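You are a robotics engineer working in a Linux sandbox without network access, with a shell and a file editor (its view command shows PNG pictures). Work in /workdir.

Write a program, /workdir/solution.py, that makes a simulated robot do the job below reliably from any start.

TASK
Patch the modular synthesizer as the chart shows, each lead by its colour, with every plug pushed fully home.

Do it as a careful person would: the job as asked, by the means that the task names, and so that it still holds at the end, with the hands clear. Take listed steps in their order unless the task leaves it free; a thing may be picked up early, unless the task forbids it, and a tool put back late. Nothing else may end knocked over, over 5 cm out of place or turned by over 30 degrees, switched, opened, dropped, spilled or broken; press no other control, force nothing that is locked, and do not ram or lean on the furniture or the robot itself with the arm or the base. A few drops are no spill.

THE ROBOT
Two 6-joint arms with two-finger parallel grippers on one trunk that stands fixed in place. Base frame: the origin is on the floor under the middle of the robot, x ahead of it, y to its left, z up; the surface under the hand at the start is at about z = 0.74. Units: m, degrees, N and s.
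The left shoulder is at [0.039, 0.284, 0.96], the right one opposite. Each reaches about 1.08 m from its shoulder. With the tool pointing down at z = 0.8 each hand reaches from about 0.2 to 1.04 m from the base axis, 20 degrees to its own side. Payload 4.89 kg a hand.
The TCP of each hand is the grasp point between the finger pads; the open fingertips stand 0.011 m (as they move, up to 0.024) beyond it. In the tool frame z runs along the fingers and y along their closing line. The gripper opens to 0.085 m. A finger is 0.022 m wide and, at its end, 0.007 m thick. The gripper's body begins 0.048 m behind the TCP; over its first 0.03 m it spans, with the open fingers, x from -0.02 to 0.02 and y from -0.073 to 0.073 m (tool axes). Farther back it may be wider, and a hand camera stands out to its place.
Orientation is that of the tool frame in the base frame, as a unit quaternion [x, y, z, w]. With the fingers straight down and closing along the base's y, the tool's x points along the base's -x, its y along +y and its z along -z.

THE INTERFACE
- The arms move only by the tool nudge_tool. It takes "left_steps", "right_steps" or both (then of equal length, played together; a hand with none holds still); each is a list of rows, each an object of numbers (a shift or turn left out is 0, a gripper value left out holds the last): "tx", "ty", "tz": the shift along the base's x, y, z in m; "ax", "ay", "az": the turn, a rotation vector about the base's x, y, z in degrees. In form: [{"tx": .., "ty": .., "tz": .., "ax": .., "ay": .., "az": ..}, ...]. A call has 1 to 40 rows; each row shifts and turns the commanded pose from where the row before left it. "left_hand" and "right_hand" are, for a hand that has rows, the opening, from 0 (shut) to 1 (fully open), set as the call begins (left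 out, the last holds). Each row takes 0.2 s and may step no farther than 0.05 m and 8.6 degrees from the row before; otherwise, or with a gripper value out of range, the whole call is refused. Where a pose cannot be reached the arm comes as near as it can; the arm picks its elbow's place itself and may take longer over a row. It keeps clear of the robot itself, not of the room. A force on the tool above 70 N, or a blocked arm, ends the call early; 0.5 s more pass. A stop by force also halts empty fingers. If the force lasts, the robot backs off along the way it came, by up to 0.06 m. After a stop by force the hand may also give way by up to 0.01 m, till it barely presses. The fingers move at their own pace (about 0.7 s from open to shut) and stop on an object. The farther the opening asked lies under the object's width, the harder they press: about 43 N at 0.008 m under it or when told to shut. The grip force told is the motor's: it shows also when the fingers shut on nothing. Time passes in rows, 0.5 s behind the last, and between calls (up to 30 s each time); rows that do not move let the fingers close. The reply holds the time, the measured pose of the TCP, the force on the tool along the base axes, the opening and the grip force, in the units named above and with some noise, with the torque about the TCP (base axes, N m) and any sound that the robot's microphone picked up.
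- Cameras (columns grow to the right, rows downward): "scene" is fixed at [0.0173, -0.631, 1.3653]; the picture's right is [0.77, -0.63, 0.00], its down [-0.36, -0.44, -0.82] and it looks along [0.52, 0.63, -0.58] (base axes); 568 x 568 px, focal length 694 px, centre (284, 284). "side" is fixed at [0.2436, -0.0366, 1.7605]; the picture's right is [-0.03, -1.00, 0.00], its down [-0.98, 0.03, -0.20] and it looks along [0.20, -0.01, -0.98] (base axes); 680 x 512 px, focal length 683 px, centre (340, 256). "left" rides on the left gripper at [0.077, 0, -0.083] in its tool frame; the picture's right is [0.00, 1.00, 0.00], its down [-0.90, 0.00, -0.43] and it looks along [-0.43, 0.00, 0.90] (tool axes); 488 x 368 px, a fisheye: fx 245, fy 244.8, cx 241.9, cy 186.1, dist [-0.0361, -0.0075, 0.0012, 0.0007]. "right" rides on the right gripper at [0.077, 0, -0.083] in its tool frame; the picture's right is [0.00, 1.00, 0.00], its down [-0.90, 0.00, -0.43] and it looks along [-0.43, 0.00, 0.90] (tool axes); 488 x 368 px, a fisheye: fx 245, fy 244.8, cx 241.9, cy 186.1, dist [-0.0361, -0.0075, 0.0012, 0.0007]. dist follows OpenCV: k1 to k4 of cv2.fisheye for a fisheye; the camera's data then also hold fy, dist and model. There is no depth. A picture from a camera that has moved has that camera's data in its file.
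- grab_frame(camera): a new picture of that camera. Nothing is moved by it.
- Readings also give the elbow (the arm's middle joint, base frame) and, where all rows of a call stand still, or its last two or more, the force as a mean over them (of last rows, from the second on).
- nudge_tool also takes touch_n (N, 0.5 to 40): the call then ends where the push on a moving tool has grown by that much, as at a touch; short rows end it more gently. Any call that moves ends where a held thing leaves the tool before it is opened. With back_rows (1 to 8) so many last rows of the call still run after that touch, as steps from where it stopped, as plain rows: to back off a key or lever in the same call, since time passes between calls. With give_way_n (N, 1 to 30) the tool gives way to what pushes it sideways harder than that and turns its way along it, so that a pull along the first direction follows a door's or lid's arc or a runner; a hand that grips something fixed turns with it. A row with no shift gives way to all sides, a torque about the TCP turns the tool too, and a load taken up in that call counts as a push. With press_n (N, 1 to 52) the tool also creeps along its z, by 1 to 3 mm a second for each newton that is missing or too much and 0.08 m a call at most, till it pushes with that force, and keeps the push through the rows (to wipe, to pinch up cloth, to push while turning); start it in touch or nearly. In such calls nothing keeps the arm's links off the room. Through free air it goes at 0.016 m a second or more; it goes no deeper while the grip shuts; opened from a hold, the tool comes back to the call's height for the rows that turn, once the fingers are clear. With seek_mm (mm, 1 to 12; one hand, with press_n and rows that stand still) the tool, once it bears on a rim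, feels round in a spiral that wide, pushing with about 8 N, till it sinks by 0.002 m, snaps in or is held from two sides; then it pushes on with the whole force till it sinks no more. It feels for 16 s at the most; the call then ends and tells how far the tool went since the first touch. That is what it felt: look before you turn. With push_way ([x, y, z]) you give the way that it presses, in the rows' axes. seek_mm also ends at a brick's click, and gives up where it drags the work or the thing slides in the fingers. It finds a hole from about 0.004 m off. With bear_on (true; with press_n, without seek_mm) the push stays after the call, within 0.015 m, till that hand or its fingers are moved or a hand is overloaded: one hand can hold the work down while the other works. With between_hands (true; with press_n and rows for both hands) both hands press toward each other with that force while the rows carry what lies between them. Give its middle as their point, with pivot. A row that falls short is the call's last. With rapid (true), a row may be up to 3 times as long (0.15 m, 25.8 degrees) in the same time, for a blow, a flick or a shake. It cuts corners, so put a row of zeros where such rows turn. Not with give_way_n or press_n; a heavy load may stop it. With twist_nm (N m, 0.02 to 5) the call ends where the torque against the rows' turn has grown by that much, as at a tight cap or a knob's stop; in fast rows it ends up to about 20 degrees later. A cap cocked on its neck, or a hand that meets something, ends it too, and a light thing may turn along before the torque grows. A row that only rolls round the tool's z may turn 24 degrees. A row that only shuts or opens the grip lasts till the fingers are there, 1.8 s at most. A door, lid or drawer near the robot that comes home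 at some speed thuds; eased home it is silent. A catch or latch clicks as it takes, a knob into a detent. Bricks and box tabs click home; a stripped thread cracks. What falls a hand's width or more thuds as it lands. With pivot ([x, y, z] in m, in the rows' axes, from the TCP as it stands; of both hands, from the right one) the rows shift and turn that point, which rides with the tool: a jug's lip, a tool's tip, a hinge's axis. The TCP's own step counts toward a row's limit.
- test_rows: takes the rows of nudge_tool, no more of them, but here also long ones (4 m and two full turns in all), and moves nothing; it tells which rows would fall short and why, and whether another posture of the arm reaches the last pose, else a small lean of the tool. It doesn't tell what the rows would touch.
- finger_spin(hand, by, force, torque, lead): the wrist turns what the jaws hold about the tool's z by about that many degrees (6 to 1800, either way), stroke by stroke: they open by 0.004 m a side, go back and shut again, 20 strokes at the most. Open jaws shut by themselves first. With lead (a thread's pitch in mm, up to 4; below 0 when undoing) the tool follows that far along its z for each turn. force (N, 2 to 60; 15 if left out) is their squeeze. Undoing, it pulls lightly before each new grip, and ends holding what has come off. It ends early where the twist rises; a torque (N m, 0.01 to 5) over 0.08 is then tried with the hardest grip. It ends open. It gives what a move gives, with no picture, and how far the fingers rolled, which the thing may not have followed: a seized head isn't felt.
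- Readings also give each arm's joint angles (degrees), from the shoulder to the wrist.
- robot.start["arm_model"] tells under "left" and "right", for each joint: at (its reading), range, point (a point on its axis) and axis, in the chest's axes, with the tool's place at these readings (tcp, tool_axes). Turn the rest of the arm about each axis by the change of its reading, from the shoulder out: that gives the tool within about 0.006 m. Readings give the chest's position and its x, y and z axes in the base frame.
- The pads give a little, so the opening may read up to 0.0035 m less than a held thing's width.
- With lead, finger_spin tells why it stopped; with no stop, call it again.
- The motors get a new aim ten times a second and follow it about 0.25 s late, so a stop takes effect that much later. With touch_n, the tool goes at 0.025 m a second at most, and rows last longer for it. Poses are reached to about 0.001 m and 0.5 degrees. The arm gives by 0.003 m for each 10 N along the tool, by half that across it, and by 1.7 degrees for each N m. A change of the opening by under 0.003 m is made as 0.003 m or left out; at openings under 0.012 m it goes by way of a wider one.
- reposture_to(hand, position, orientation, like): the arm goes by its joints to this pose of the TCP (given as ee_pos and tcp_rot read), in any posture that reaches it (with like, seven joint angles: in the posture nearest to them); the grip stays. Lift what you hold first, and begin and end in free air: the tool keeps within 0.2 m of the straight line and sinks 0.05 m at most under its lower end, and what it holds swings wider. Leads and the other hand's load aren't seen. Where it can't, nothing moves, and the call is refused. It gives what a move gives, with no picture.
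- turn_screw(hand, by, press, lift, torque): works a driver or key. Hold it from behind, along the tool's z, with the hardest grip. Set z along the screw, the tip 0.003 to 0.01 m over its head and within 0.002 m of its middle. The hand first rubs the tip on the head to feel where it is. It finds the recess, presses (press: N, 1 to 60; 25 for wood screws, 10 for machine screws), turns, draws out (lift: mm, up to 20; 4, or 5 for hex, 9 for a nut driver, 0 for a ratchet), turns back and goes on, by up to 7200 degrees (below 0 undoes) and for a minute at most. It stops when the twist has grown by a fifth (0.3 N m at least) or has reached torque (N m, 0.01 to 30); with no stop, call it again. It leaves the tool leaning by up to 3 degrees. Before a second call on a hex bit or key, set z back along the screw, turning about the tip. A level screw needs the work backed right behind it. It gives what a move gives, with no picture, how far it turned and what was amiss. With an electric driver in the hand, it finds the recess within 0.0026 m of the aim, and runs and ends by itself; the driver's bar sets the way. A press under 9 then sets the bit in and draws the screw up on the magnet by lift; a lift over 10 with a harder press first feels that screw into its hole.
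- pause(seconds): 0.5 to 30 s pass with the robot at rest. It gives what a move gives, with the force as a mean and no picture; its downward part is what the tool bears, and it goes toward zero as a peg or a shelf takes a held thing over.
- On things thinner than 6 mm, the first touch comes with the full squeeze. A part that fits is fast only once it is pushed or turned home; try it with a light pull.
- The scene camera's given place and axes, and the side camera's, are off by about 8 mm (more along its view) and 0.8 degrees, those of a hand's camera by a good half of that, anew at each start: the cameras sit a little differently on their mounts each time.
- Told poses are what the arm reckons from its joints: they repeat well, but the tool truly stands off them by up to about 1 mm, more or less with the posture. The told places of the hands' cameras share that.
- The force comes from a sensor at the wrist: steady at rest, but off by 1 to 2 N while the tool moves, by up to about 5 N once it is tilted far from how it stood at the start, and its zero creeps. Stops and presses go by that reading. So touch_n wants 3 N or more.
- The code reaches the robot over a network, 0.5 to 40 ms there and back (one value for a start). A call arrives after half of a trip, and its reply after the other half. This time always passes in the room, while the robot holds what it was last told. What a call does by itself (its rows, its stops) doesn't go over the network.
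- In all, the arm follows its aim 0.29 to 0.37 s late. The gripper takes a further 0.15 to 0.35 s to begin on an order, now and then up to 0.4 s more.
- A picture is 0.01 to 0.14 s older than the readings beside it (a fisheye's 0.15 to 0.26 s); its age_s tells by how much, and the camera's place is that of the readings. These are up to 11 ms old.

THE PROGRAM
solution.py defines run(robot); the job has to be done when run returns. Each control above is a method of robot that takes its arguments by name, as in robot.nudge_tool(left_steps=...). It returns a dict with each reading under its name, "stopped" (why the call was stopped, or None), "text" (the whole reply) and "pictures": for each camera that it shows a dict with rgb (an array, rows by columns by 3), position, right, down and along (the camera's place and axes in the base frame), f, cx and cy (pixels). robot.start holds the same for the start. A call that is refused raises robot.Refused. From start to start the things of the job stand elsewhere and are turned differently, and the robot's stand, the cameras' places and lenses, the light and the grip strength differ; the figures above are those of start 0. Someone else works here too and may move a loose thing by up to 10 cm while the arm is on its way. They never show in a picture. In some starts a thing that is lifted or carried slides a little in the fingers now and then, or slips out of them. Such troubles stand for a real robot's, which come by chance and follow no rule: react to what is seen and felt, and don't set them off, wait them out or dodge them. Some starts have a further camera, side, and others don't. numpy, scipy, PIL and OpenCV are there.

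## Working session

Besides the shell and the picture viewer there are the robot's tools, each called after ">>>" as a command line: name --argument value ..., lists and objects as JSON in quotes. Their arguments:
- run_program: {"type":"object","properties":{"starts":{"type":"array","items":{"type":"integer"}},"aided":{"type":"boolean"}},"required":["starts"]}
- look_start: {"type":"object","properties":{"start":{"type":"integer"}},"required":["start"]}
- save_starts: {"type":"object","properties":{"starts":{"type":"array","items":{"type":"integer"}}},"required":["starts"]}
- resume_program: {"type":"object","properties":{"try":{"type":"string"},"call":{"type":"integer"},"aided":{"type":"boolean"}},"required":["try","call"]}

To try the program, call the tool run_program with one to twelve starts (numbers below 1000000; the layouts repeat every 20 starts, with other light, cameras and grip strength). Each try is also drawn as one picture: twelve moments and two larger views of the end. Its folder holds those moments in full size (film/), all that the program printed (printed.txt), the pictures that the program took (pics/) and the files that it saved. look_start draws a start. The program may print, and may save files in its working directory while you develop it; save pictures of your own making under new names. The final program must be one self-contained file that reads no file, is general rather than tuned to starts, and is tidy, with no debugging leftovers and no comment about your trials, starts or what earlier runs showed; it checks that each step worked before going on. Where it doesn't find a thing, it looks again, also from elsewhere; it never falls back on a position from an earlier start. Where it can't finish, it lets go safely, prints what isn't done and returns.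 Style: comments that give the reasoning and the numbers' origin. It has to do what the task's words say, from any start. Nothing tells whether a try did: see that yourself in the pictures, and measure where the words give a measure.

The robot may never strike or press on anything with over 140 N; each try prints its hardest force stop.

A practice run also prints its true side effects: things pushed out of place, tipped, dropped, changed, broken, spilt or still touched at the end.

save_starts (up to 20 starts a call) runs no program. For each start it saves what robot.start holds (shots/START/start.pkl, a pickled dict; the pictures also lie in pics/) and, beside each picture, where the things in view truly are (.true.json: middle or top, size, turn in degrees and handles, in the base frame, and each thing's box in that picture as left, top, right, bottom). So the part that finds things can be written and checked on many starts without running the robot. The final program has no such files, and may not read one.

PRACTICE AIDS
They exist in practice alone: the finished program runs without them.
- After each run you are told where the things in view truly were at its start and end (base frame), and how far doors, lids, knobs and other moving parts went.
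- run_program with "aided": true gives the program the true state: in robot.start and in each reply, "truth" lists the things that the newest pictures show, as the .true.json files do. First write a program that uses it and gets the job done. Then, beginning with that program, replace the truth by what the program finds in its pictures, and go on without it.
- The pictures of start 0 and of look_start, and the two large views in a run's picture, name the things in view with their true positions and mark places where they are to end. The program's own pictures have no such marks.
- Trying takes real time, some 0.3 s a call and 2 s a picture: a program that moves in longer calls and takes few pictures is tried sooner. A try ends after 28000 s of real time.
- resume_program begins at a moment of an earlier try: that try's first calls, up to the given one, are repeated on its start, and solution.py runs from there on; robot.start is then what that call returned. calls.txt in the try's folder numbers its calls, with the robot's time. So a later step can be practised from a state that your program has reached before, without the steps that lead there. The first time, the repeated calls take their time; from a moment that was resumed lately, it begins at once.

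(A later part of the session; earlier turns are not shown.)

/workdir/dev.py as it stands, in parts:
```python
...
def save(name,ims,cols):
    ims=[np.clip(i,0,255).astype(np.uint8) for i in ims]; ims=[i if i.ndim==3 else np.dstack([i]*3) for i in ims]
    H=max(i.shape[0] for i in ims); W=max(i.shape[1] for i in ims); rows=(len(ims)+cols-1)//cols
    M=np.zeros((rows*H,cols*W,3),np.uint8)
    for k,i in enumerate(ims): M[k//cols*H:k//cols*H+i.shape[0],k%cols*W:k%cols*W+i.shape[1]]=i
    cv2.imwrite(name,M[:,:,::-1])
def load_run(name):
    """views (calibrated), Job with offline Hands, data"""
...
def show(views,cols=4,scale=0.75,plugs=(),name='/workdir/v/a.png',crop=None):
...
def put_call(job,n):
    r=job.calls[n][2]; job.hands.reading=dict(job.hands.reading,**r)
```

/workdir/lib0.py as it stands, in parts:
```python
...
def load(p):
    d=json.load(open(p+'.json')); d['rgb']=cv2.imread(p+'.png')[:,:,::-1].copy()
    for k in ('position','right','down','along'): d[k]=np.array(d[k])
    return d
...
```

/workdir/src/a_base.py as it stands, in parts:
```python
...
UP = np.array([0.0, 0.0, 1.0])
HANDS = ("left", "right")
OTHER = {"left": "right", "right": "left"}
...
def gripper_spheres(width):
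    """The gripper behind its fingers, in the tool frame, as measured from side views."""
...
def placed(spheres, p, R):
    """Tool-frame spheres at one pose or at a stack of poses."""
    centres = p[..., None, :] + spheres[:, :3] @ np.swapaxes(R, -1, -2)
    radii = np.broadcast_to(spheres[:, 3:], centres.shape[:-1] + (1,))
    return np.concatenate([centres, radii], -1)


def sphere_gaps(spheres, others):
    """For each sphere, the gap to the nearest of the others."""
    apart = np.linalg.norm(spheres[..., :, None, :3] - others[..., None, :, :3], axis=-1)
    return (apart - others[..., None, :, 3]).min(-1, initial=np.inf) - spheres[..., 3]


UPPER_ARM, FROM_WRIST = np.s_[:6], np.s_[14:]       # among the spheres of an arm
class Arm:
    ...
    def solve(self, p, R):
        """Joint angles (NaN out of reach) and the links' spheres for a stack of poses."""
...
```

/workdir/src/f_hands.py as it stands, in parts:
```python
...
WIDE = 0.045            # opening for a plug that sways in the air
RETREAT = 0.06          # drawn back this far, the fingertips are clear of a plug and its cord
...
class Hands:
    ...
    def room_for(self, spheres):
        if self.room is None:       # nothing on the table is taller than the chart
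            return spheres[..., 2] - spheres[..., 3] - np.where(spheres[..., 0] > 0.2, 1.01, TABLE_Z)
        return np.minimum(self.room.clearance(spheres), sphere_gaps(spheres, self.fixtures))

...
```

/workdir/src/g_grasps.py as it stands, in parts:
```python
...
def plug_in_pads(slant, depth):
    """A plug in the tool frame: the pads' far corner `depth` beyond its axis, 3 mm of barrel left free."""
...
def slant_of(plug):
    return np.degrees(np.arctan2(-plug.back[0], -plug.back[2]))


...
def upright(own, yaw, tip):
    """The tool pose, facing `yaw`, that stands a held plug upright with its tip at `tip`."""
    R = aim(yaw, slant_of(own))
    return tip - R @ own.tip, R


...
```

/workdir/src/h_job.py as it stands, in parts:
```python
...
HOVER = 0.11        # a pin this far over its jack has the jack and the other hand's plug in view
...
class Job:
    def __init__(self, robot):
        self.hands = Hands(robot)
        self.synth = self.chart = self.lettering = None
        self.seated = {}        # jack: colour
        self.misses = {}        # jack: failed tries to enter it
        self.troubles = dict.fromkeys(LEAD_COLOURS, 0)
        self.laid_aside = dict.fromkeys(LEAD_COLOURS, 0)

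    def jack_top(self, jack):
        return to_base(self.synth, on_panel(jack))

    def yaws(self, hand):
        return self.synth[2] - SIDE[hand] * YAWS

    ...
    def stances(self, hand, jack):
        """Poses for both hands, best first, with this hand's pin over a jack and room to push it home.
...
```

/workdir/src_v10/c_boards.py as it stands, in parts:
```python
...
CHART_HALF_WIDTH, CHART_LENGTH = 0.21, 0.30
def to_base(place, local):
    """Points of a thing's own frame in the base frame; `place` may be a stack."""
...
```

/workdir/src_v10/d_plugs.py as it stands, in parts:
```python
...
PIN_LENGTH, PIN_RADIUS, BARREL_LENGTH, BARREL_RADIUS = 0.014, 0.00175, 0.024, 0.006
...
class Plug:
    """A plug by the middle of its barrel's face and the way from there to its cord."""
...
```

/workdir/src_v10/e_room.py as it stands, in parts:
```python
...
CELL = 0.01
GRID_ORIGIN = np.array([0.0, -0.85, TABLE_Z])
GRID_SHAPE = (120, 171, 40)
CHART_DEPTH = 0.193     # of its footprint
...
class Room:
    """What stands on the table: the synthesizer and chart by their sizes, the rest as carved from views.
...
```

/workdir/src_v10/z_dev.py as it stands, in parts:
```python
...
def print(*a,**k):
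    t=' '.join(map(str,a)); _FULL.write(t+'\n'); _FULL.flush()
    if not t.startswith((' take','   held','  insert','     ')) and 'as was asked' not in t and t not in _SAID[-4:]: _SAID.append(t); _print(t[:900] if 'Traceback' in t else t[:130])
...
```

>>> run_program --starts '[5019,5001,5006,5013]' --aided true

```text
start 5019: the program ran to its end; ended at 1940 s after 1120 calls; force stops 0; side effects: none; picture: runs/049_start5019/film.png
truly, at the start (base frame, m): yellow lead middle [0.544, 0.183, 0.743]; yellow plug middle [0.463, 0.244, 0.746], turned -116.0 degrees; yellow plug middle [0.445, 0.208, 0.746], turned -115.0 degrees; green lead middle [0.347, -0.274, 0.743]; green plug middle [0.255, -0.23, 0.746], turned -104.0 degrees; green plug middle [0.245, -0.269, 0.746], turned -104.0 degrees; red lead middle [0.351, 0.367, 0.743]; red plug middle [0.253, 0.332, 0.746], turned -51.0 degrees; red plug middle [0.279, 0.301, 0.746], turned -51.0 degrees; blue lead middle [0.451, -0.222, 0.743]; blue plug middle [0.355, -0.186, 0.746], turned -99.0 degrees; blue plug middle [0.349, -0.225, 0.746], turned -99.0 degrees; orange lead middle [0.328, 0.048, 0.743]; orange plug middle [0.349, 0.148, 0.746], turned 179.0 degrees; orange plug middle [0.309, 0.148, 0.746], turned 179.0 degrees; polish bottle middle [0.545, 0.425, 0.795], turned -75.0 degrees
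truly, at the end (base frame, m): yellow lead middle [0.397, 0.092, 0.829]; yellow plug middle [0.395, 0.082, 0.803], turned -156.0 degrees; yellow plug middle [0.395, 0.138, 0.803], turned -69.0 degrees; green lead middle [0.434, 0.083, 0.891]; green plug middle [0.396, 0.026, 0.803], turned -57.0 degrees; green plug middle [0.435, 0.138, 0.803], turned 138.0 degrees; red lead middle [0.456, 0.024, 0.89]; red plug middle [0.436, -0.03, 0.803], turned 55.0 degrees; red plug middle [0.435, 0.082, 0.803], turned -111.0 degrees; blue lead middle [0.458, -0.028, 0.889]; blue plug middle [0.437, -0.086, 0.803], turned -78.0 degrees; blue plug middle [0.436, 0.026, 0.803], turned 133.0 degrees; orange lead middle [0.386, -0.05, 0.892]; orange plug middle [0.397, -0.086, 0.803], turned 36.0 degrees; orange plug middle [0.396, -0.03, 0.803], turned -109.0 degrees; orange block middle [0.365, -0.46, 0.785], turned -96.0 degrees
PLAN {'yellow': 'lead', 'orange': 'synth', 'blue': 'synth2', 'red': 'steep', 'green': 'steep'}
   FAULT steep red
   FAULT synth2 blue
   MOVED v41 [ 95.1  31.8 -12.1]
   FAULT steep green
   FAULT synth orange
   MOVED v103 [12.7 82.1 -1.5]
   NOCORD v117 yellow [ 0.349 -0.591  0.76 ]
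   NOCORD v120 yellow [ 0.35  -0.591  0.757]
   FAULT lead yellow
yellow lead: the yellow plug has moved
   NOCORD v133 yellow [ 0.35  -0.59   0.759]
   CAUGHT c766 [0.45 0.21 0.79] [ 3.6 -1.5 -2.2]
   ASIDE [0.   0.15 0.09] [ 1.38  1.03 -1.03]
yellow lead: the right hand missed the yellow plug
   LAID c868 True [0.34 0.04 0.78] [-0.   0.4 -0.9]
   MOVED v153 [-26.9  10.2   2.4]
Done: every lead is patched as the chart shows, and every plug is home.
synth moved [-27.  10.   2.]
plug z 0.803 0.803
seated 10 pecks 10 takes 18
calls 1120 cpu 262

start 5001: the program ran to its end; ended at 3985 s after 2310 calls; force stops 0; side effects: none; picture: runs/049_start5001/film.png
truly, at the start (base frame, m): yellow lead middle [0.378, 0.285, 0.743]; yellow plug middle [0.278, 0.27, 0.746], turned -70.0 degrees; yellow plug middle [0.291, 0.233, 0.746], turned -70.0 degrees; green lead middle [0.348, -0.086, 0.743]; green plug middle [0.249, -0.109, 0.746], turned -66.0 degrees; green plug middle [0.265, -0.146, 0.746], turned -66.0 degrees; red lead middle [0.517, 0.339, 0.743]; red plug middle [0.424, 0.38, 0.746], turned -103.0 degrees; red plug middle [0.415, 0.341, 0.746], turned -103.0 degrees; blue lead middle [0.413, -0.241, 0.743]; blue plug middle [0.342, -0.168, 0.746], turned -124.0 degrees; blue plug middle [0.32, -0.201, 0.746], turned -124.0 degrees; orange lead middle [0.331, 0.023, 0.743]; orange plug middle [0.313, 0.123, 0.746], turned -159.0 degrees; orange plug middle [0.276, 0.109, 0.746], turned -159.0 degrees; polish bottle middle [0.545, 0.475, 0.795], turned -75.0 degrees
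truly, at the end (base frame, m): yellow lead middle [0.416, 0.103, 0.838]; yellow plug middle [0.374, 0.167, 0.803], turned -133.0 degrees; yellow plug middle [0.372, 0.111, 0.803], turned -42.0 degrees; green lead middle [0.44, 0.102, 0.818]; green plug middle [0.414, 0.165, 0.803], turned -113.0 degrees; green plug middle [0.37, 0.055, 0.803], turned -31.0 degrees; red lead middle [0.427, 0.032, 0.826]; red plug middle [0.412, 0.109, 0.803], turned 149.0 degrees; red plug middle [0.409, -0.002, 0.803], turned 78.0 degrees; blue lead middle [0.36, 0.022, 0.805]; blue plug middle [0.407, -0.058, 0.803], turned -27.0 degrees; blue plug middle [0.43, 0.127, 0.798], turned 115.0 degrees; orange lead middle [0.373, -0.031, 0.837]; orange plug middle [0.367, -0.057, 0.802], turned -42.0 degrees; orange plug middle [0.369, -0.001, 0.803], turned -106.0 degrees; oil bottle middle [0.38, 0.47, 0.783], turned -75.0 degrees
the red plug has moved
red lead: no room for both hands over the panel
   [call 287 ['heard: pop']]
   FAULT synth2 blue
   MOVED v95 [-48.4 -86.9   0.5]
   FAULT steep green
green lead: lost sight of the synthesizer
   MOVED v162 [-13.   -4.7   0.9]
   [call 788 ['heard: pop']]
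   [c796 short [] right goal [0.409 0.062 0.948] z [ 0.63  0.33 -0.7 ] off [ 1.  1. -5.] 0.8 deg J [ 46.  17.   0. 127. 187. 103. 
green lead: the right hand fell short (out of reach)
   [call 800 ['heard: pop']]
   CAUGHT c801 [0.41 0.06 0.96] [ 1.7 -6.   4. ]
   [call 802 ['heard: thud, thud']]
green lead: the cord is caught
   MOVED v168 [-12.9  -6.6   5.7]
   [call 952 ['heard: pop']]
   PROUD red inf v215
   [call 1142 ['heard: pop']]
   CAUGHT c1152 [0.45 0.01 0.87] [-0.2  0.2  0.6]
red lead: the cord is caught
   [c1196 short [] left goal [0.465 0.052 0.906] z [ 0.24  0.08 -0.97] off [ 1.  1. -5.] 1.2 deg J [ 34.  14.   0. 116. 140. 102. 
red lead: the left hand fell short (out of reach)
   [call 1200 ['heard: pop']]
   [c1200 short [] left goal [0.466 0.053 0.921] z [ 0.25  0.09 -0.96] off [-1. -1. 11.] 1.3 deg J [ 33.  11.   0. 114. 135. 101. 
   [c1205 short [] left goal [0.464 0.052 0.969] z [ 0.24  0.08 -0.97] off [ 1.  1. -5.] 0.1 deg J [ 33.   9.   0. 112. 130. 101. 
   LAID c1212 True [0.72 0.34 0.77] [ 0.  -0.7 -0.7]
   MOVED v239 [-35.9 -13.7 -15.4]
   PROUD blue inf v289
no free way to a plug in the panel
   CAUGHT c1561 [0.28 0.09 0.79] [-0.6  0.7  1.1]
   ASIDE [0.01 0.24 0.03] [-0.49 -1.18  2.1 ]
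   FAULT synth orange
   MOVED v308 [52.4 34.6 -2.7]
   NOCORD v322 yellow [ 0.35  -0.54   0.759]
   NOCORD v325 yellow [ 0.352 -0.541  0.765]
yellow lead: the left hand missed the yellow plug
   NOCORD v338 yellow [ 0.349 -0.588  0.765]
   NOCORD v341 yellow [ 0.35  -0.589  0.759]
yellow lead: found no yellow plug to take
   NOCORD v350 yellow [ 0.351 -0.541  0.758]
   FAULT steep yellow
   [c1994 short ["right hand out of reach, approached as far as the arm can: row 2 (row 2: the arm would meet the robot's body; sh
yellow lead: the right hand fell short (out of reach)
   [c2021 short ["right hand out of reach, approached as far as the arm can: row 2 (row 2: the arm would meet the robot's body; sh
   [call 2054 ['heard: pop']]
   PROUD blue inf v414
no free way to a plug in the panel
   PROUD blue inf v426
   PROUD blue inf v438
Not done: not every plug was seen to be home.
synth moved [-63. -26.  -9.]
plug z 0.798 0.803
seated 10 pecks 27 takes 26
calls 2310 cpu 648

start 5006: the program ran to its end; ended at 1682 s after 988 calls; force stops 0; side effects: none; picture: runs/049_start5006/film.png
truly, at the start (base frame, m): yellow lead middle [0.476, 0.23, 0.743]; yellow plug middle [0.378, 0.258, 0.746], turned -95.0 degrees; yellow plug middle [0.375, 0.218, 0.746], turned -95.0 degrees; green lead middle [0.435, -0.161, 0.746]; green plug middle [0.361, -0.088, 0.746], turned -111.0 degrees; green plug middle [0.347, -0.125, 0.746], turned -110.0 degrees; red lead middle [0.599, 0.317, 0.743]; red plug middle [0.523, 0.385, 0.746], turned -120.0 degrees; red plug middle [0.503, 0.351, 0.746], turned -120.0 degrees; blue lead middle [0.525, -0.099, 0.743]; blue plug middle [0.426, -0.121, 0.746], turned -66.0 degrees; blue plug middle [0.442, -0.158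, 0.746], turned -66.0 degrees; orange lead middle [0.37, 0.051, 0.743]; orange plug middle [0.425, 0.136, 0.746], turned 158.0 degrees; orange plug middle [0.388, 0.151, 0.746], turned 158.0 degrees; teal block middle [0.545, -0.33, 0.77], turned -102.0 degrees
truly, at the end (base frame, m): yellow lead middle [0.559, 0.125, 0.862]; yellow plug middle [0.509, 0.168, 0.803], turned 179.0 degrees; yellow plug middle [0.509, 0.111, 0.803], turned -25.0 degrees; green lead middle [0.576, 0.092, 0.863]; green plug middle [0.549, 0.167, 0.803], turned -107.0 degrees; green plug middle [0.508, 0.055, 0.803], turned -67.0 degrees; red lead middle [0.59, 0.051, 0.863]; red plug middle [0.548, -0.001, 0.803], turned 62.0 degrees; red plug middle [0.548, 0.111, 0.802], turned -114.0 degrees; blue lead middle [0.593, 0.012, 0.865]; blue plug middle [0.548, 0.055, 0.803], turned -64.0 degrees; blue plug middle [0.548, -0.057, 0.803], turned -86.0 degrees; orange lead middle [0.537, -0.044, 0.886]; orange plug middle [0.508, -0.057, 0.802], turned -32.0 degrees; orange plug middle [0.508, 0.0, 0.803], turned -110.0 degrees; oil bottle middle [0.48, 0.47, 0.783], turned -75.0 degrees
PLAN {'orange': 'lead', 'green': 'synth', 'blue': 'synth2', 'yellow': 'steep', 'red': 'steep'}
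   FAULT steep red
   FAULT synth2 blue
   MOVED v41 [-50.1  87.1  -1. ]
   ONTOP v45 green over [ 0.417 -0.126  0.746]
   LAID c287 True [0.62 0.32 0.78] [ 0.7  0.  -0.7]
   CAUGHT c330 [ 0.46 -0.15  0.79] [-0.   0.2 -0.1]
   ASIDE [-0.   -0.18  0.09] [ 0.28  2.27 -0.21]
   FAULT synth green
   MOVED v99 [35.5 72.2 -8.9]
   FAULT lead orange
orange lead: the orange plug has moved
   CAUGHT c816 [0.39 0.25 0.79] [-0.3 -0.1  0.8]
   ASIDE [0.   0.24 0.09] [-1.42 -0.1  -1.18]
   FAULT steep yellow
Done: every lead is patched as the chart shows, and every plug is home.
synth moved [-1. -1.  1.]
plug z 0.802 0.803
seated 10 pecks 12 takes 13
calls 988 cpu 225

start 5013: the program ran to its end; ended at 1405 s after 838 calls; force stops 0; side effects: none; picture: runs/049_start5013/film.png
truly, at the start (base frame, m): yellow lead middle [0.407, 0.327, 0.743]; yellow plug middle [0.309, 0.356, 0.746], turned -95.0 degrees; yellow plug middle [0.306, 0.316, 0.746], turned -95.0 degrees; green lead middle [0.501, -0.225, 0.743]; green plug middle [0.417, -0.167, 0.746], turned -113.0 degrees; green plug middle [0.401, -0.204, 0.746], turned -113.0 degrees; red lead middle [0.513, 0.417, 0.743]; red plug middle [0.412, 0.407, 0.746], turned -73.0 degrees; red plug middle [0.424, 0.368, 0.746], turned -73.0 degrees; blue lead middle [0.43, -0.071, 0.743]; blue plug middle [0.347, -0.013, 0.746], turned -114.0 degrees; blue plug middle [0.331, -0.049, 0.746], turned -114.0 degrees; orange lead middle [0.282, 0.07, 0.743]; orange plug middle [0.334, 0.157, 0.746], turned 160.0 degrees; orange plug middle [0.296, 0.17, 0.746], turned 160.0 degrees; polish bottle middle [0.545, 0.525, 0.795], turned -75.0 degrees
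truly, at the end (base frame, m): yellow lead middle [0.442, 0.179, 0.897]; yellow plug middle [0.462, 0.16, 0.802], turned 51.0 degrees; yellow plug middle [0.455, 0.215, 0.802], turned -164.0 degrees; green lead middle [0.486, 0.168, 0.893]; green plug middle [0.469, 0.104, 0.803], turned -70.0 degrees; green plug middle [0.495, 0.22, 0.802], turned 116.0 degrees; red lead middle [0.554, 0.11, 0.817]; red plug middle [0.502, 0.165, 0.803], turned -160.0 degrees; red plug middle [0.516, 0.054, 0.802], turned 13.0 degrees; blue lead middle [0.569, 0.052, 0.828]; blue plug middle [0.509, 0.109, 0.803], turned -175.0 degrees; blue plug middle [0.523, -0.002, 0.802], turned -76.0 degrees; orange lead middle [0.517, 0.006, 0.88]; orange plug middle [0.483, -0.007, 0.802], turned -42.0 degrees; orange plug middle [0.476, 0.049, 0.803], turned -104.0 degrees; oil bottle middle [0.38, 0.52, 0.783], turned -75.0 degrees
PLAN {'orange': 'lead', 'yellow': 'synth', 'red': 'synth2', 'blue': 'steep', 'green': 'steep'}
   FAULT synth2 red
   MOVED v20 [ 52.7 -85.7   9.6]
   FAULT steep blue
   FAULT steep green
   FAULT lead orange
orange lead: the orange plug has moved
   FAULT synth yellow
   MOVED v132 [ 38.1 -85.3   2.4]
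Done: every lead is patched as the chart shows, and every plug is home.
plug z 0.802 0.803
seated 10 pecks 10 takes 12
calls 838 cpu 182
```

```bash
cd /workdir; cat lg.py; grep -v "^     up\|NOCORD" runs/049_start5001/log.txt | cut -c1-140 | sed -n 1,110p
```

```text
"""lg.py RUN [from [to]]: compact log"""
import sys,re
L=open(f'/workdir/runs/{sys.argv[1]}/log.txt').read().split('\n'); out=[]
for l in L:
    m=re.match(r' +(-?[\d.]+) mm (True|False)',l)
    if m: out[-1]+=' '+m[1]+('!' if m[2]=='True' else '')
    elif out and l==out[-1]: continue
    elif not l.startswith(('  File','    ~','    try','    job','    raise','         ~')): out.append(re.sub(r' +',' ',l).replace('before err','b'))
a=int(sys.argv[2]) if len(sys.argv)>2 else 0; b=int(sys.argv[3]) if len(sys.argv)>3 else None
for k,l in list(enumerate(out))[a:b]: print(k,l[:200])
PLAN {'red': 'lead', 'orange': 'synth', 'blue': 'synth2', 'green': 'steep', 'yellow': 'steep'}
   FAULT lead red
 take c89 v27 red left [0.4   0.365 0.746] 0.99 err [-4.9 21.3  0. ] tilt 90/90 cost -0.90 slant 45 skew 0
red lead: the red plug has moved
 take c125 v37 red left [0.406 0.343 0.746] 0.99 err [1.6 0.2 0. ] tilt 90/90 cost -0.90 slant 45 skew 0
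 take c163 v40 red right [ 0.405 -0.008  0.94 ] 0.96 err [0.  1.5 1.3] tilt 8/3 cost -1.26 slant 45 skew 0
   held v41 l [ 6.5 -0.  35.7] slant 48 lat -0 s 1.56 err [ 0.6 -0.5  0.1] tilt 3/4
   held v41 r [12.4 -0.5 28. ] slant 49 lat -0 s 1.07 err [ 0.5 -0.9  0.4] tilt 4/4
 take c194 v47 red left [0.373 0.016 0.967] 0.98 err [ 0.8 -0.6  1.1] tilt 40/40 cost -1.26 slant 45 skew 0
   held v48 r [12.4 -0.5 28.2] slant 48 lat 0 s 1.05 err [-0.1 -0.6  0.1] tilt 3/5
   held v48 l [13.   0.2 32.2] slant 46 lat -1 s 1.16 err [ 0.4 -0.7  0.3] tilt 1/1
  insert c208 left (1, 'rear') yaw -13
     13.7 mm True
   held v52 r [10.8 -0.4 30.4] slant 45 lat 1 s 0.91 err [ 1.2 -0.8 -0.4] tilt 3/1
  insert c235 right (3, 'rear') yaw -33
     -0.4 mm False
   held v56 r [11.3  0.6 30. ] slant 50 lat -1 s 0.97 err [ 1.5 -0.6  0. ] tilt 4/4
  insert c249 right (3, 'rear') yaw -33
     -0.5 mm False
red lead: no room for both hands over the panel
red lead: no room for both hands over the panel
red lead: no room for both hands over the panel
   [call 287 ['heard: pop']]
 take c316 v68 red right [ 0.36  -0.013  0.955] 0.92 err [-0.9 -1.6  1.7] tilt 46/44 cost -0.91 slant 45 skew 20
   held v69 l [12.  -0.3 30.3] slant 46 lat 2 s 1.05 err [ 0.4 -0.4  0.3] tilt 2/1
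   held v69 r [10.7 -0.4 32.5] slant 41 lat -0 s 0.87 err [-0.6 -0.1  0.8] tilt 4/6
  insert c329 left (1, 'rear') yaw -28
     -0.6 mm False
   held v73 l [12.4 -0.  30.6] slant 48 lat -1 s 1.20 err [ 0.7 -0.1 -0.2] tilt 3/1
   held v73 r [10.9 -0.6 33.1] slant 39 lat 0 s 1.26 err [ 0.3 -1.5  0.2] tilt 2/3
  insert c343 right (3, 'rear') yaw 57
     14.9 mm True
   held v77 l [10.6  0.2 31.1] slant 45 lat 0 s 0.91 err [ 1.2 -0.1  1.2] tilt 3/2
  insert c371 left (1, 'rear') yaw -28
     12.7 mm True
     proud red -0.0014999999999999961
     proud red 0.0015000000000000065
   FAULT synth2 blue
   MOVED v95 [-48.4 -86.9   0.5]
 take c464 v102 blue right [ 0.334 -0.162  0.746] 0.99 err [ 1.1 -0.   0. ] tilt 90/90 cost -0.35 slant 53 skew 20
 take c510 v107 blue left [0.412 0.002 0.944] 0.84 err [0.4 0.8 2. ] tilt 3/3 cost -1.26 slant 45 skew 0
   held v108 r [11.4  0.8 34.4] slant 53 lat -3 s 0.91 err [-0.4 -0.7  1. ] tilt 3/3
   held v108 l [12.7  0.7 32.2] slant 45 lat -2 s 1.02 err [-0.  -0.3 -0.5] tilt 2/1
 take c541 v114 blue right [ 0.352 -0.011  0.971] 0.98 err [ 0.7 -0.3  0.1] tilt 37/36 cost -0.87 slant 45 skew 10
   held v115 l [10.9 -0.4 30.7] slant 46 lat 2 s 0.48 err [ 0.1 -0.5  1.7] tilt 2/0
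   held v115 r [12.2 -0.7 33. ] slant 45 lat -1 s 1.02 err [ 0.4 -0.8  0.5] tilt 1/1
  insert c555 left (2, 'rear') yaw -13
     12.2 mm True
   held v119 r [12.5 -0.4 33.1] slant 47 lat 0 s 0.88 err [ 0.1 -0.3 -0.2] tilt 3/0
  insert c582 right (4, 'rear') yaw 12
     15.5 mm True
 take c636 v132 green right [ 0.257 -0.149  0.746] 0.99 err [1.1 0.9 0. ] tilt 90/90 cost -0.90 slant 45 skew 0
   FAULT steep green
 take c674 v135 green left [0.387 0.024 0.94 ] 0.83 err [0.6 1.8 2.9] tilt 7/4 cost -1.10 slant 61 skew 0
   held v136 r [ 7.5 -0.5 33.4] slant 47 lat 0 s 0.95 err [-0.8 -0.8  0.3] tilt 2/1
   held v136 l [15.5  0.4 28.6] slant 57 lat -0 s 1.06 err [ 0.2 -0.7  0.7] tilt 12/11
  insert c687 right (2, 'front') yaw 27
     2.1 mm False
   held v140 r [ 7.4 -0.3 33.1] slant 49 lat -0 s 0.96 err [-0.4 -0.8  0.3] tilt 2/2
   held v140 l [15.5  0.2 28.6] slant 57 lat -0 s 1.09 err [ 1.1 -0.7  0.5] tilt 12/11
  insert c701 right (2, 'front') yaw 27
     16.5 mm True
green lead: lost sight of the synthesizer
green lead: lost sight of the synthesizer
green lead: lost sight of the synthesizer
green lead: lost sight of the synthesizer
   MOVED v162 [-13.   -4.7   0.9]
   [call 788 ['heard: pop']]
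   [c796 short [] right goal [0.409 0.062 0.948] z [ 0.63  0.33 -0.7 ] off [ 1.  1. -5.] 0.8 deg J [ 46.  17.   0. 127. 187. 103.  13.] ]
green lead: the right hand fell short (out of reach)
   [call 800 ['heard: pop']]
   CAUGHT c801 [0.41 0.06 0.96] [ 1.7 -6.   4. ]
   [call 802 ['heard: thud, thud']]
green lead: the cord is caught
   MOVED v168 [-12.9  -6.6   5.7]
 take c835 v175 green left [0.349 0.119 0.751] 0.97 err [ 1.6  0.5 -0.1] tilt 37/41 cost -0.43 slant 45 skew 10
 take c876 v179 green right [ 0.37  -0.013  0.955] 0.95 err [ 1.7 -1.8  1.7] tilt 51/46 cost -0.40 slant 53 skew 20
   held v180 l [11.4  0.9 30.8] slant 51 lat -1 s 1.00 err [-0.2 -0.2  0.1] tilt 6/8
   held v180 r [15.7 -1.  28. ] slant 56 lat 1 s 1.01 err [ 0.6 -1.8  0.7] tilt 11/9
  insert c889 left (0, 'rear') yaw 23
     13.8 mm True
   held v184 r [13.9 -0.3 31.4] slant 68 lat 0 s 0.93 err [ 4.4  1.3 -0.6] tilt 13/2
   [call 952 ['heard: pop']]
 take c981 v196 green right [ 0.36  -0.008  0.95 ] 0.86 err [ 0.4 -0.1  1.4] tilt 43/41 cost -0.77 slant 45 skew 10
   held v197 l [12.8  0.5 30.5] slant 50 lat 1 s 0.84 err [ 1.1 -0.5  0.3] tilt 4/0
  insert c995 left (0, 'rear') yaw 8
     13.7 mm True
   held v201 r [ 7.4 -0.4 33.5] slant 48 lat -0 s 0.83 err [3.4 1.1 0.1] tilt 3/2
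  insert c1022 right (2, 'front') yaw 19
     6.6 mm False
   held v205 r [ 7.6 -0.5 33.3] slant 47 lat -0 s 0.79 err [2.6 0.6 0.2] tilt 1/5
  insert c1042 right (2, 'front') yaw 19
     13.9 mm True
     proud green 0.0015000000000000065
     proud green 0.001000000000000006
     proud blue 0.0007500000000000059
     proud blue 0.0015000000000000065
     proud red inf
   PROUD red inf v215
     proud red 0.002250000000000007
   [call 1142 ['heard: pop']]
   CAUGHT c1152 [0.45 0.01 0.87] [-0.2  0.2  0.6]
red lead: the cord is caught
 take c1186 v236 red left [0.48  0.047 0.798] 0.80 err [ 0.2 -0.5 -0.3] tilt 59/63 cost -0.70 slant 53 skew 10
   [c1196 short [] left goal [0.465 0.052 0.906] z [ 0.24  0.08 -0.97] off [ 1.  1. -5.] 1.2 deg J [ 34.  14.   0. 116. 140. 102. 160.] ]
red lead: the left hand fell short (out of reach)
   [call 1200 ['heard: pop']]
   [c1200 short [] left goal [0.466 0.053 0.921] z [ 0.25  0.09 -0.96] off [-1. -1. 11.] 1.3 deg J [ 33.  11.   0. 114. 135. 101. 160.] ]
red lead: the left hand fell short (out of reach)
   [c1205 short [] left goal [0.464 0.052 0.969] z [ 0.24  0.08 -0.97] off [ 1.  1. -5.] 0.1 deg J [ 33.   9.   0. 112. 130. 101. 160.] ]
```

```bash
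cd /workdir; cat > t12.py <<'E'
from dev import *
vs,job=load_run('049_start5001'); H=job.hands
d=pickle.load(open('runs/049_start5001/views.pkl','rb'))
print([s[0] for s in d['snaps']][:40])
for n in range(255,275):
    c=job.calls[n]; print(n,c[0],c[2]['text'][:150] if c[0]=='test_rows' else (c[2].get('right_ee_pos'),c[2].get('left_ee_pos'),c[2].get('right_joint angles')))
show(vs[144:160],4,0.62)
E
python3 t12.py
```

```text
[58, 93, 151, 169, 176, 201, 228, 242, 256, 256, 256, 260, 287, 322, 336, 364, 433, 490, 516, 523, 548, 575, 603, 662, 680, 694, 723, 730, 737, 744, 761, 788, 796, 803, 860, 882, 908, 915, 952, 988]
255 nudge_tool ([0.4648, 0.03, 0.8339], [0.5101, 0.2056, 0.9843], [52.9, 37.6, 0.0, 106.3, 148.8, 140.0, 83.5])
256 nudge_tool ([0.4647, 0.0298, 0.8466], [0.5101, 0.2056, 0.9843], [52.7, 35.9, 0.0, 106.2, 147.2, 139.3, 83.2])
257 test_rows every row is in reach
258 nudge_tool ([0.4647, 0.0299, 0.8466], [0.3992, 0.5196, 1.1003], [52.7, 35.9, 0.0, 106.2, 147.2, 139.3, 83.2])
259 nudge_tool ([0.4647, 0.0298, 0.8466], [0.3992, 0.5195, 1.1002], [52.7, 35.9, 0.0, 106.2, 147.2, 139.3, 83.2])
260 nudge_tool ([0.4271, 0.0549, 0.8851], [0.3992, 0.5196, 1.1002], [57.1, 31.7, 0.0, 103.8, 135.4, 139.5, 89.9])
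261 test_rows every row is in reach
262 nudge_tool ([0.4272, 0.0549, 0.885], [0.4707, 0.6403, 1.1299], [57.1, 31.7, 0.0, 103.8, 135.4, 139.5, 89.9])
263 nudge_tool ([0.4272, 0.0549, 0.885], [0.4707, 0.6402, 1.1299], [57.1, 31.7, 0.0, 103.8, 135.4, 139.5, 89.9])
264 test_rows every row is in reach
265 nudge_tool ([0.4694, -0.5601, 1.1304], [0.4708, 0.6401, 1.1299], [-34.6, -11.9, 0.0, 103.2, 94.3, 94.1, -124.8])
266 nudge_tool ([0.4694, -0.5601, 1.1303], [0.4706, 0.6402, 1.1299], [-34.6, -11.9, 0.0, 103.2, 94.3, 94.1, -124.8])
267 grab_frame (None, None, None)
268 grab_frame (None, None, None)
269 test_rows every row is in reach
270 nudge_tool ([0.4694, -0.5602, 1.1303], [0.5302, 0.3196, 1.1001], [-34.6, -11.9, 0.0, 103.2, 94.3, 94.1, -124.8])
271 test_rows every row is in reach
272 nudge_tool ([0.5304, -0.2399, 1.1001], [0.5301, 0.3201, 1.1001], [4.6, 11.0, 0.0, 81.3, 72.2, 88.3, 4.4])
273 grab_frame (None, None, None)
274 grab_frame (None, None, None)
```

View /workdir/v/a.png

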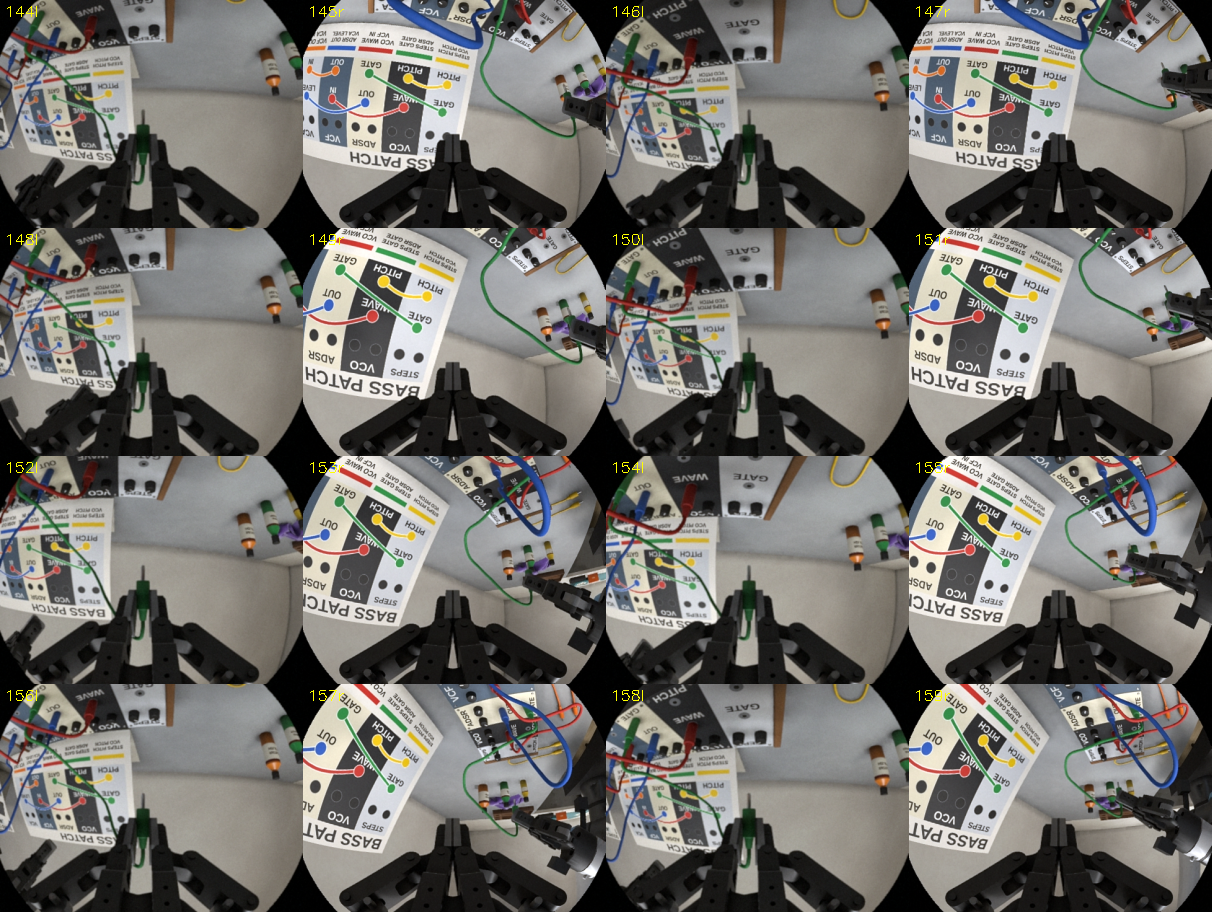

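```bash
cd /workdir; grep -c "lost sight\|no room" runs/04[456]_*/log.txt | grep -v ":0"; cat > t19.py <<'E'
from dev import *
import sys
ORDER=[('red',[(1,'rear'),(3,'rear')]),('blue',[(2,'rear'),(4,'rear')]),('green',[(0,'rear'),(2,'front')]),('orange',[(3,'front'),(4,'front')]),('yellow',[(0,'front'),(1,'front')])]
def setup(name):
    vs,job=load_run(name); H=job.hands; d=pickle.load(open(f'runs/{name}/views.pkl','rb')); s=d['snaps'][0][1]
    job.synth=s['job']['synth']; r=H.room=Room.__new__(Room); r.synth=job.synth
    r.rear=to_base(job.chart,[[CHART_DEPTH,k*CHART_HALF_WIDTH,0] for k in (1,-1)])[:,0].max()
    r.distance=(ndimage.distance_transform_edt(np.arange(GRID_SHAPE[2])*CELL>s['heights'].astype(float)[...,None])-0.5)*CELL
    for h in HANDS: H.reading[h+'_width']=0.012
    return job,d
if __name__=='__main__':
  for name in sys.argv[1:]:
    job,d=setup(name); H=job.hands; out=[]
    order=sorted(d['patch'].items(),key=lambda item:[row for _,row in item[1]].count('front'))
    done={}
    for colour,jacks in order:
        for k,hand in enumerate(HANDS):
            res=[]
            for second in (0,1):
                for slant in (40,50,58,65):
                    H.held={hand:plug_in_pads(slant,0.011)[0]}; job.seated=dict(done)
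                    if second: job.seated[jacks[1-k]]=colour
                    else: H.held[OTHER[hand]]=plug_in_pads(45,0.011)[0]
                    res.append(len(job.stances(hand,jacks[k])))
            if min(res)<3: out.append('%s%s:%s'%(colour[0],hand[0].upper(),','.join(map(str,res))))
        for j in jacks: done[j]=colour
    print(name[9:],job.synth.round(2),' '.join(out),flush=True)
E
R=$(ls runs | grep "^04[45]_"); (python3 t19.py $(echo $R | cut -d' ' -f1-10) > v/o1.txt &  python3 t19.py $(echo $R | cut -d' ' -f11-20) > v/o2.txt; wait); cat v/o1.txt v/o2.txt
```

```text
Still running in the background as job /tmp/bash_jobs.1000/990bf100fece (pid 11460).
```

```bash
cd /workdir; cat v/o1.txt v/o2.txt; cat /tmp/bash_jobs.1000/990bf100fece/stdout
```

```text
2010 [ 0.53 -0.11 -1.97] 
2031 [0.58 0.12 2.49] 
2052 [ 0.53 -0.06  1.  ] 
2073 [0.51 0.11 6.94] 
2094 [ 0.59 -0.02  2.15] 
2115 [ 0.65  0.13 -0.3 ] 
3000 [ 0.5  -0.02 12.64] bL:135,128,37,0,159,162,39,0 gR:255,198,37,0,244,192,36,0 oL:140,96,0,0,210,142,0,0 yR:135,100,0,0,198,141,0,0
3021 [0.48 0.08 6.9 ] yL:130,137,67,0,173,187,94,0
3042 [ 0.54 -0.09 20.28] oL:137,127,47,0,202,194,59,0
3063 [ 0.44  0.02 -1.25] 
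3084 [0.56 0.01 4.4 ] 
```

```bash
cd /workdir; kill -- -$(cat /tmp/bash_jobs.1000/990bf100fece/pid); cat > t12.py <<'E'
from t19 import *
job,d=setup('049_start5001'); H=job.hands
for n,s in d['snaps']:
    if n in (228,242,256):
        job.__dict__.update({k:v for k,v in s['job'].items() if k!='lettering'}); H.room.synth=job.synth; H.held={h:Plug(*x) for h,x in s['held'].items()}; put_call(job,n)
        H.room.distance=(ndimage.distance_transform_edt(np.arange(GRID_SHAPE[2])*CELL>s['heights'].astype(float)[...,None])-0.5)*CELL
        st=job.stances('right',(3,'rear')); own=H.held['right']
        print(n,job.synth,slant_of(own),len(st),sorted({round(np.degrees(np.arctan2(-x['right'][1][0,1],x['right'][1][1,1]))) for x in st}))
        if n==256: break
for yaw in sorted(job.yaws('right')):
    p,R=upright(own,yaw,job.jack_top((3,'rear'))+HOVER*UP); home=p-(HOVER+PIN_LENGTH)*UP
    P=np.array([p,home,home-RETREAT*R[:,2]]); j,l=H.arms['right'].solve(P,np.array([R]*3))
    body=np.concatenate([l,placed(gripper_spheres(0.012),P,np.array([R]*3))],1)
    print('%4.0f'%yaw,'bend',j[:,2].round(),'tilt',j[:,4].round(),'upper',sphere_gaps(body[:,FROM_WRIST],body[:,UPPER_ARM]).min(1).round(3),'room',H.room_for(body).min(1).round(3),'fore',sphere_gaps(placed(gripper_spheres(WIDE),P,np.array([R]*3)),l[:,6:14]).min().round(3))
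E
python3 t12.py
```

```text
228 [0.4775 0.0783 7.016 ] 48.43774677078493 23 [-33]
242 [0.4778 0.0784 6.8431] 45.42971834634811 29 [-33, 102]
256 [0.4777 0.0786 6.8404] 49.726901809829286 0 []
 -33 bend [103. 106. 104.] tilt [140. 140. 140.] upper [0.253 0.252 0.252] room [0.097 0.003 0.035] fore 0.031
 -18 bend [112. 114. 115.] tilt [136. 136. 137.] upper [0.237 0.236 0.231] room [ 0.087 -0.012  0.018] fore 0.035
  -3 bend [120. 120. 124.] tilt [127. 127. 129.] upper [0.221 0.223 0.205] room [ 0.074 -0.024  0.013] fore 0.046
  12 bend [126. 126. 131.] tilt [114. 114. 116.] upper [0.199 0.201 0.178] room [ 0.068 -0.008  0.013] fore 0.061
  27 bend [130. 130. 137.] tilt [98. 98. 99.] upper [0.181 0.171 0.152] room [ 0.07  -0.007  0.011] fore 0.06
  42 bend [133. 133. 141.] tilt [81. 81. 79.] upper [0.17  0.16  0.132] room [ 0.081 -0.016 -0.01 ] fore 0.06
  57 bend [133. 133. 141.] tilt [65. 65. 62.] upper [0.167 0.171 0.127] room [ 0.08  -0.02  -0.003] fore 0.063
  72 bend [130. 132. 138.] tilt [52. 52. 49.] upper [0.174 0.176 0.14 ] room [ 0.067 -0.01  -0.001] fore 0.07
  87 bend [125. 127. 132.] tilt [43. 43. 42.] upper [0.193 0.187 0.166] room [ 0.047 -0.022  0.008] fore 0.073
 102 bend [117. 121. 122.] tilt [40. 40. 40.] upper [0.219 0.212 0.206] room [ 0.033 -0.012  0.021] fore 0.073
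 117 bend [106. 111. 109.] tilt [42. 42. 43.] upper [0.246 0.236 0.241] room [ 0.028 -0.021 -0.015] fore 0.073
```

```bash
cd /workdir; cat > t12.py <<'E'
from t19 import *
job,d=setup('049_start5001'); H=job.hands
ims=[]
for n,s in d['snaps'][:3]+d['snaps'][13:14]:
    h=s['heights'].astype(float); im=cv2.applyColorMap(np.clip(h*1200,0,255).astype(np.uint8),cv2.COLORMAP_JET)[::-1,::-1,::-1][25:105,15:156]
    ims.append(cv2.resize(im,None,fx=4,fy=4,interpolation=cv2.INTER_NEAREST))
    idx=np.argwhere(h[25:48,65:115]>0.01)+[25,65]; print(n,len(idx),[(tuple((GRID_ORIGIN[:2]+CELL*i).round(2).tolist()),round(float(h[tuple(i)]),2)) for i in idx[::max(len(idx)//6,1)]])
vs,_=load_run('049_start5001')
ims+= [cv2.resize(np.clip(v.rgb*125,0,255),None,fx=0.87,fy=0.87) for v in (vs[30],vs[31])]
save('v/a.png',ims,2)
E
python3 t12.py
```

```text
58 0 []
93 0 []
151 41 [((0.34, 0.03), 0.09), ((0.35, 0.0), 0.07), ((0.36, -0.07), 0.07), ((0.36, 0.01), 0.07), ((0.37, -0.06), 0.07), ((0.37, 0.01), 0.07), ((0.38, -0.01), 0.11)]
322 59 [((0.31, 0.09), 0.07), ((0.33, 0.06), 0.09), ((0.34, 0.05), 0.09), ((0.35, 0.0), 0.07), ((0.36, -0.07), 0.07), ((0.36, 0.04), 0.09), ((0.37, 0.02), 0.09)]
```

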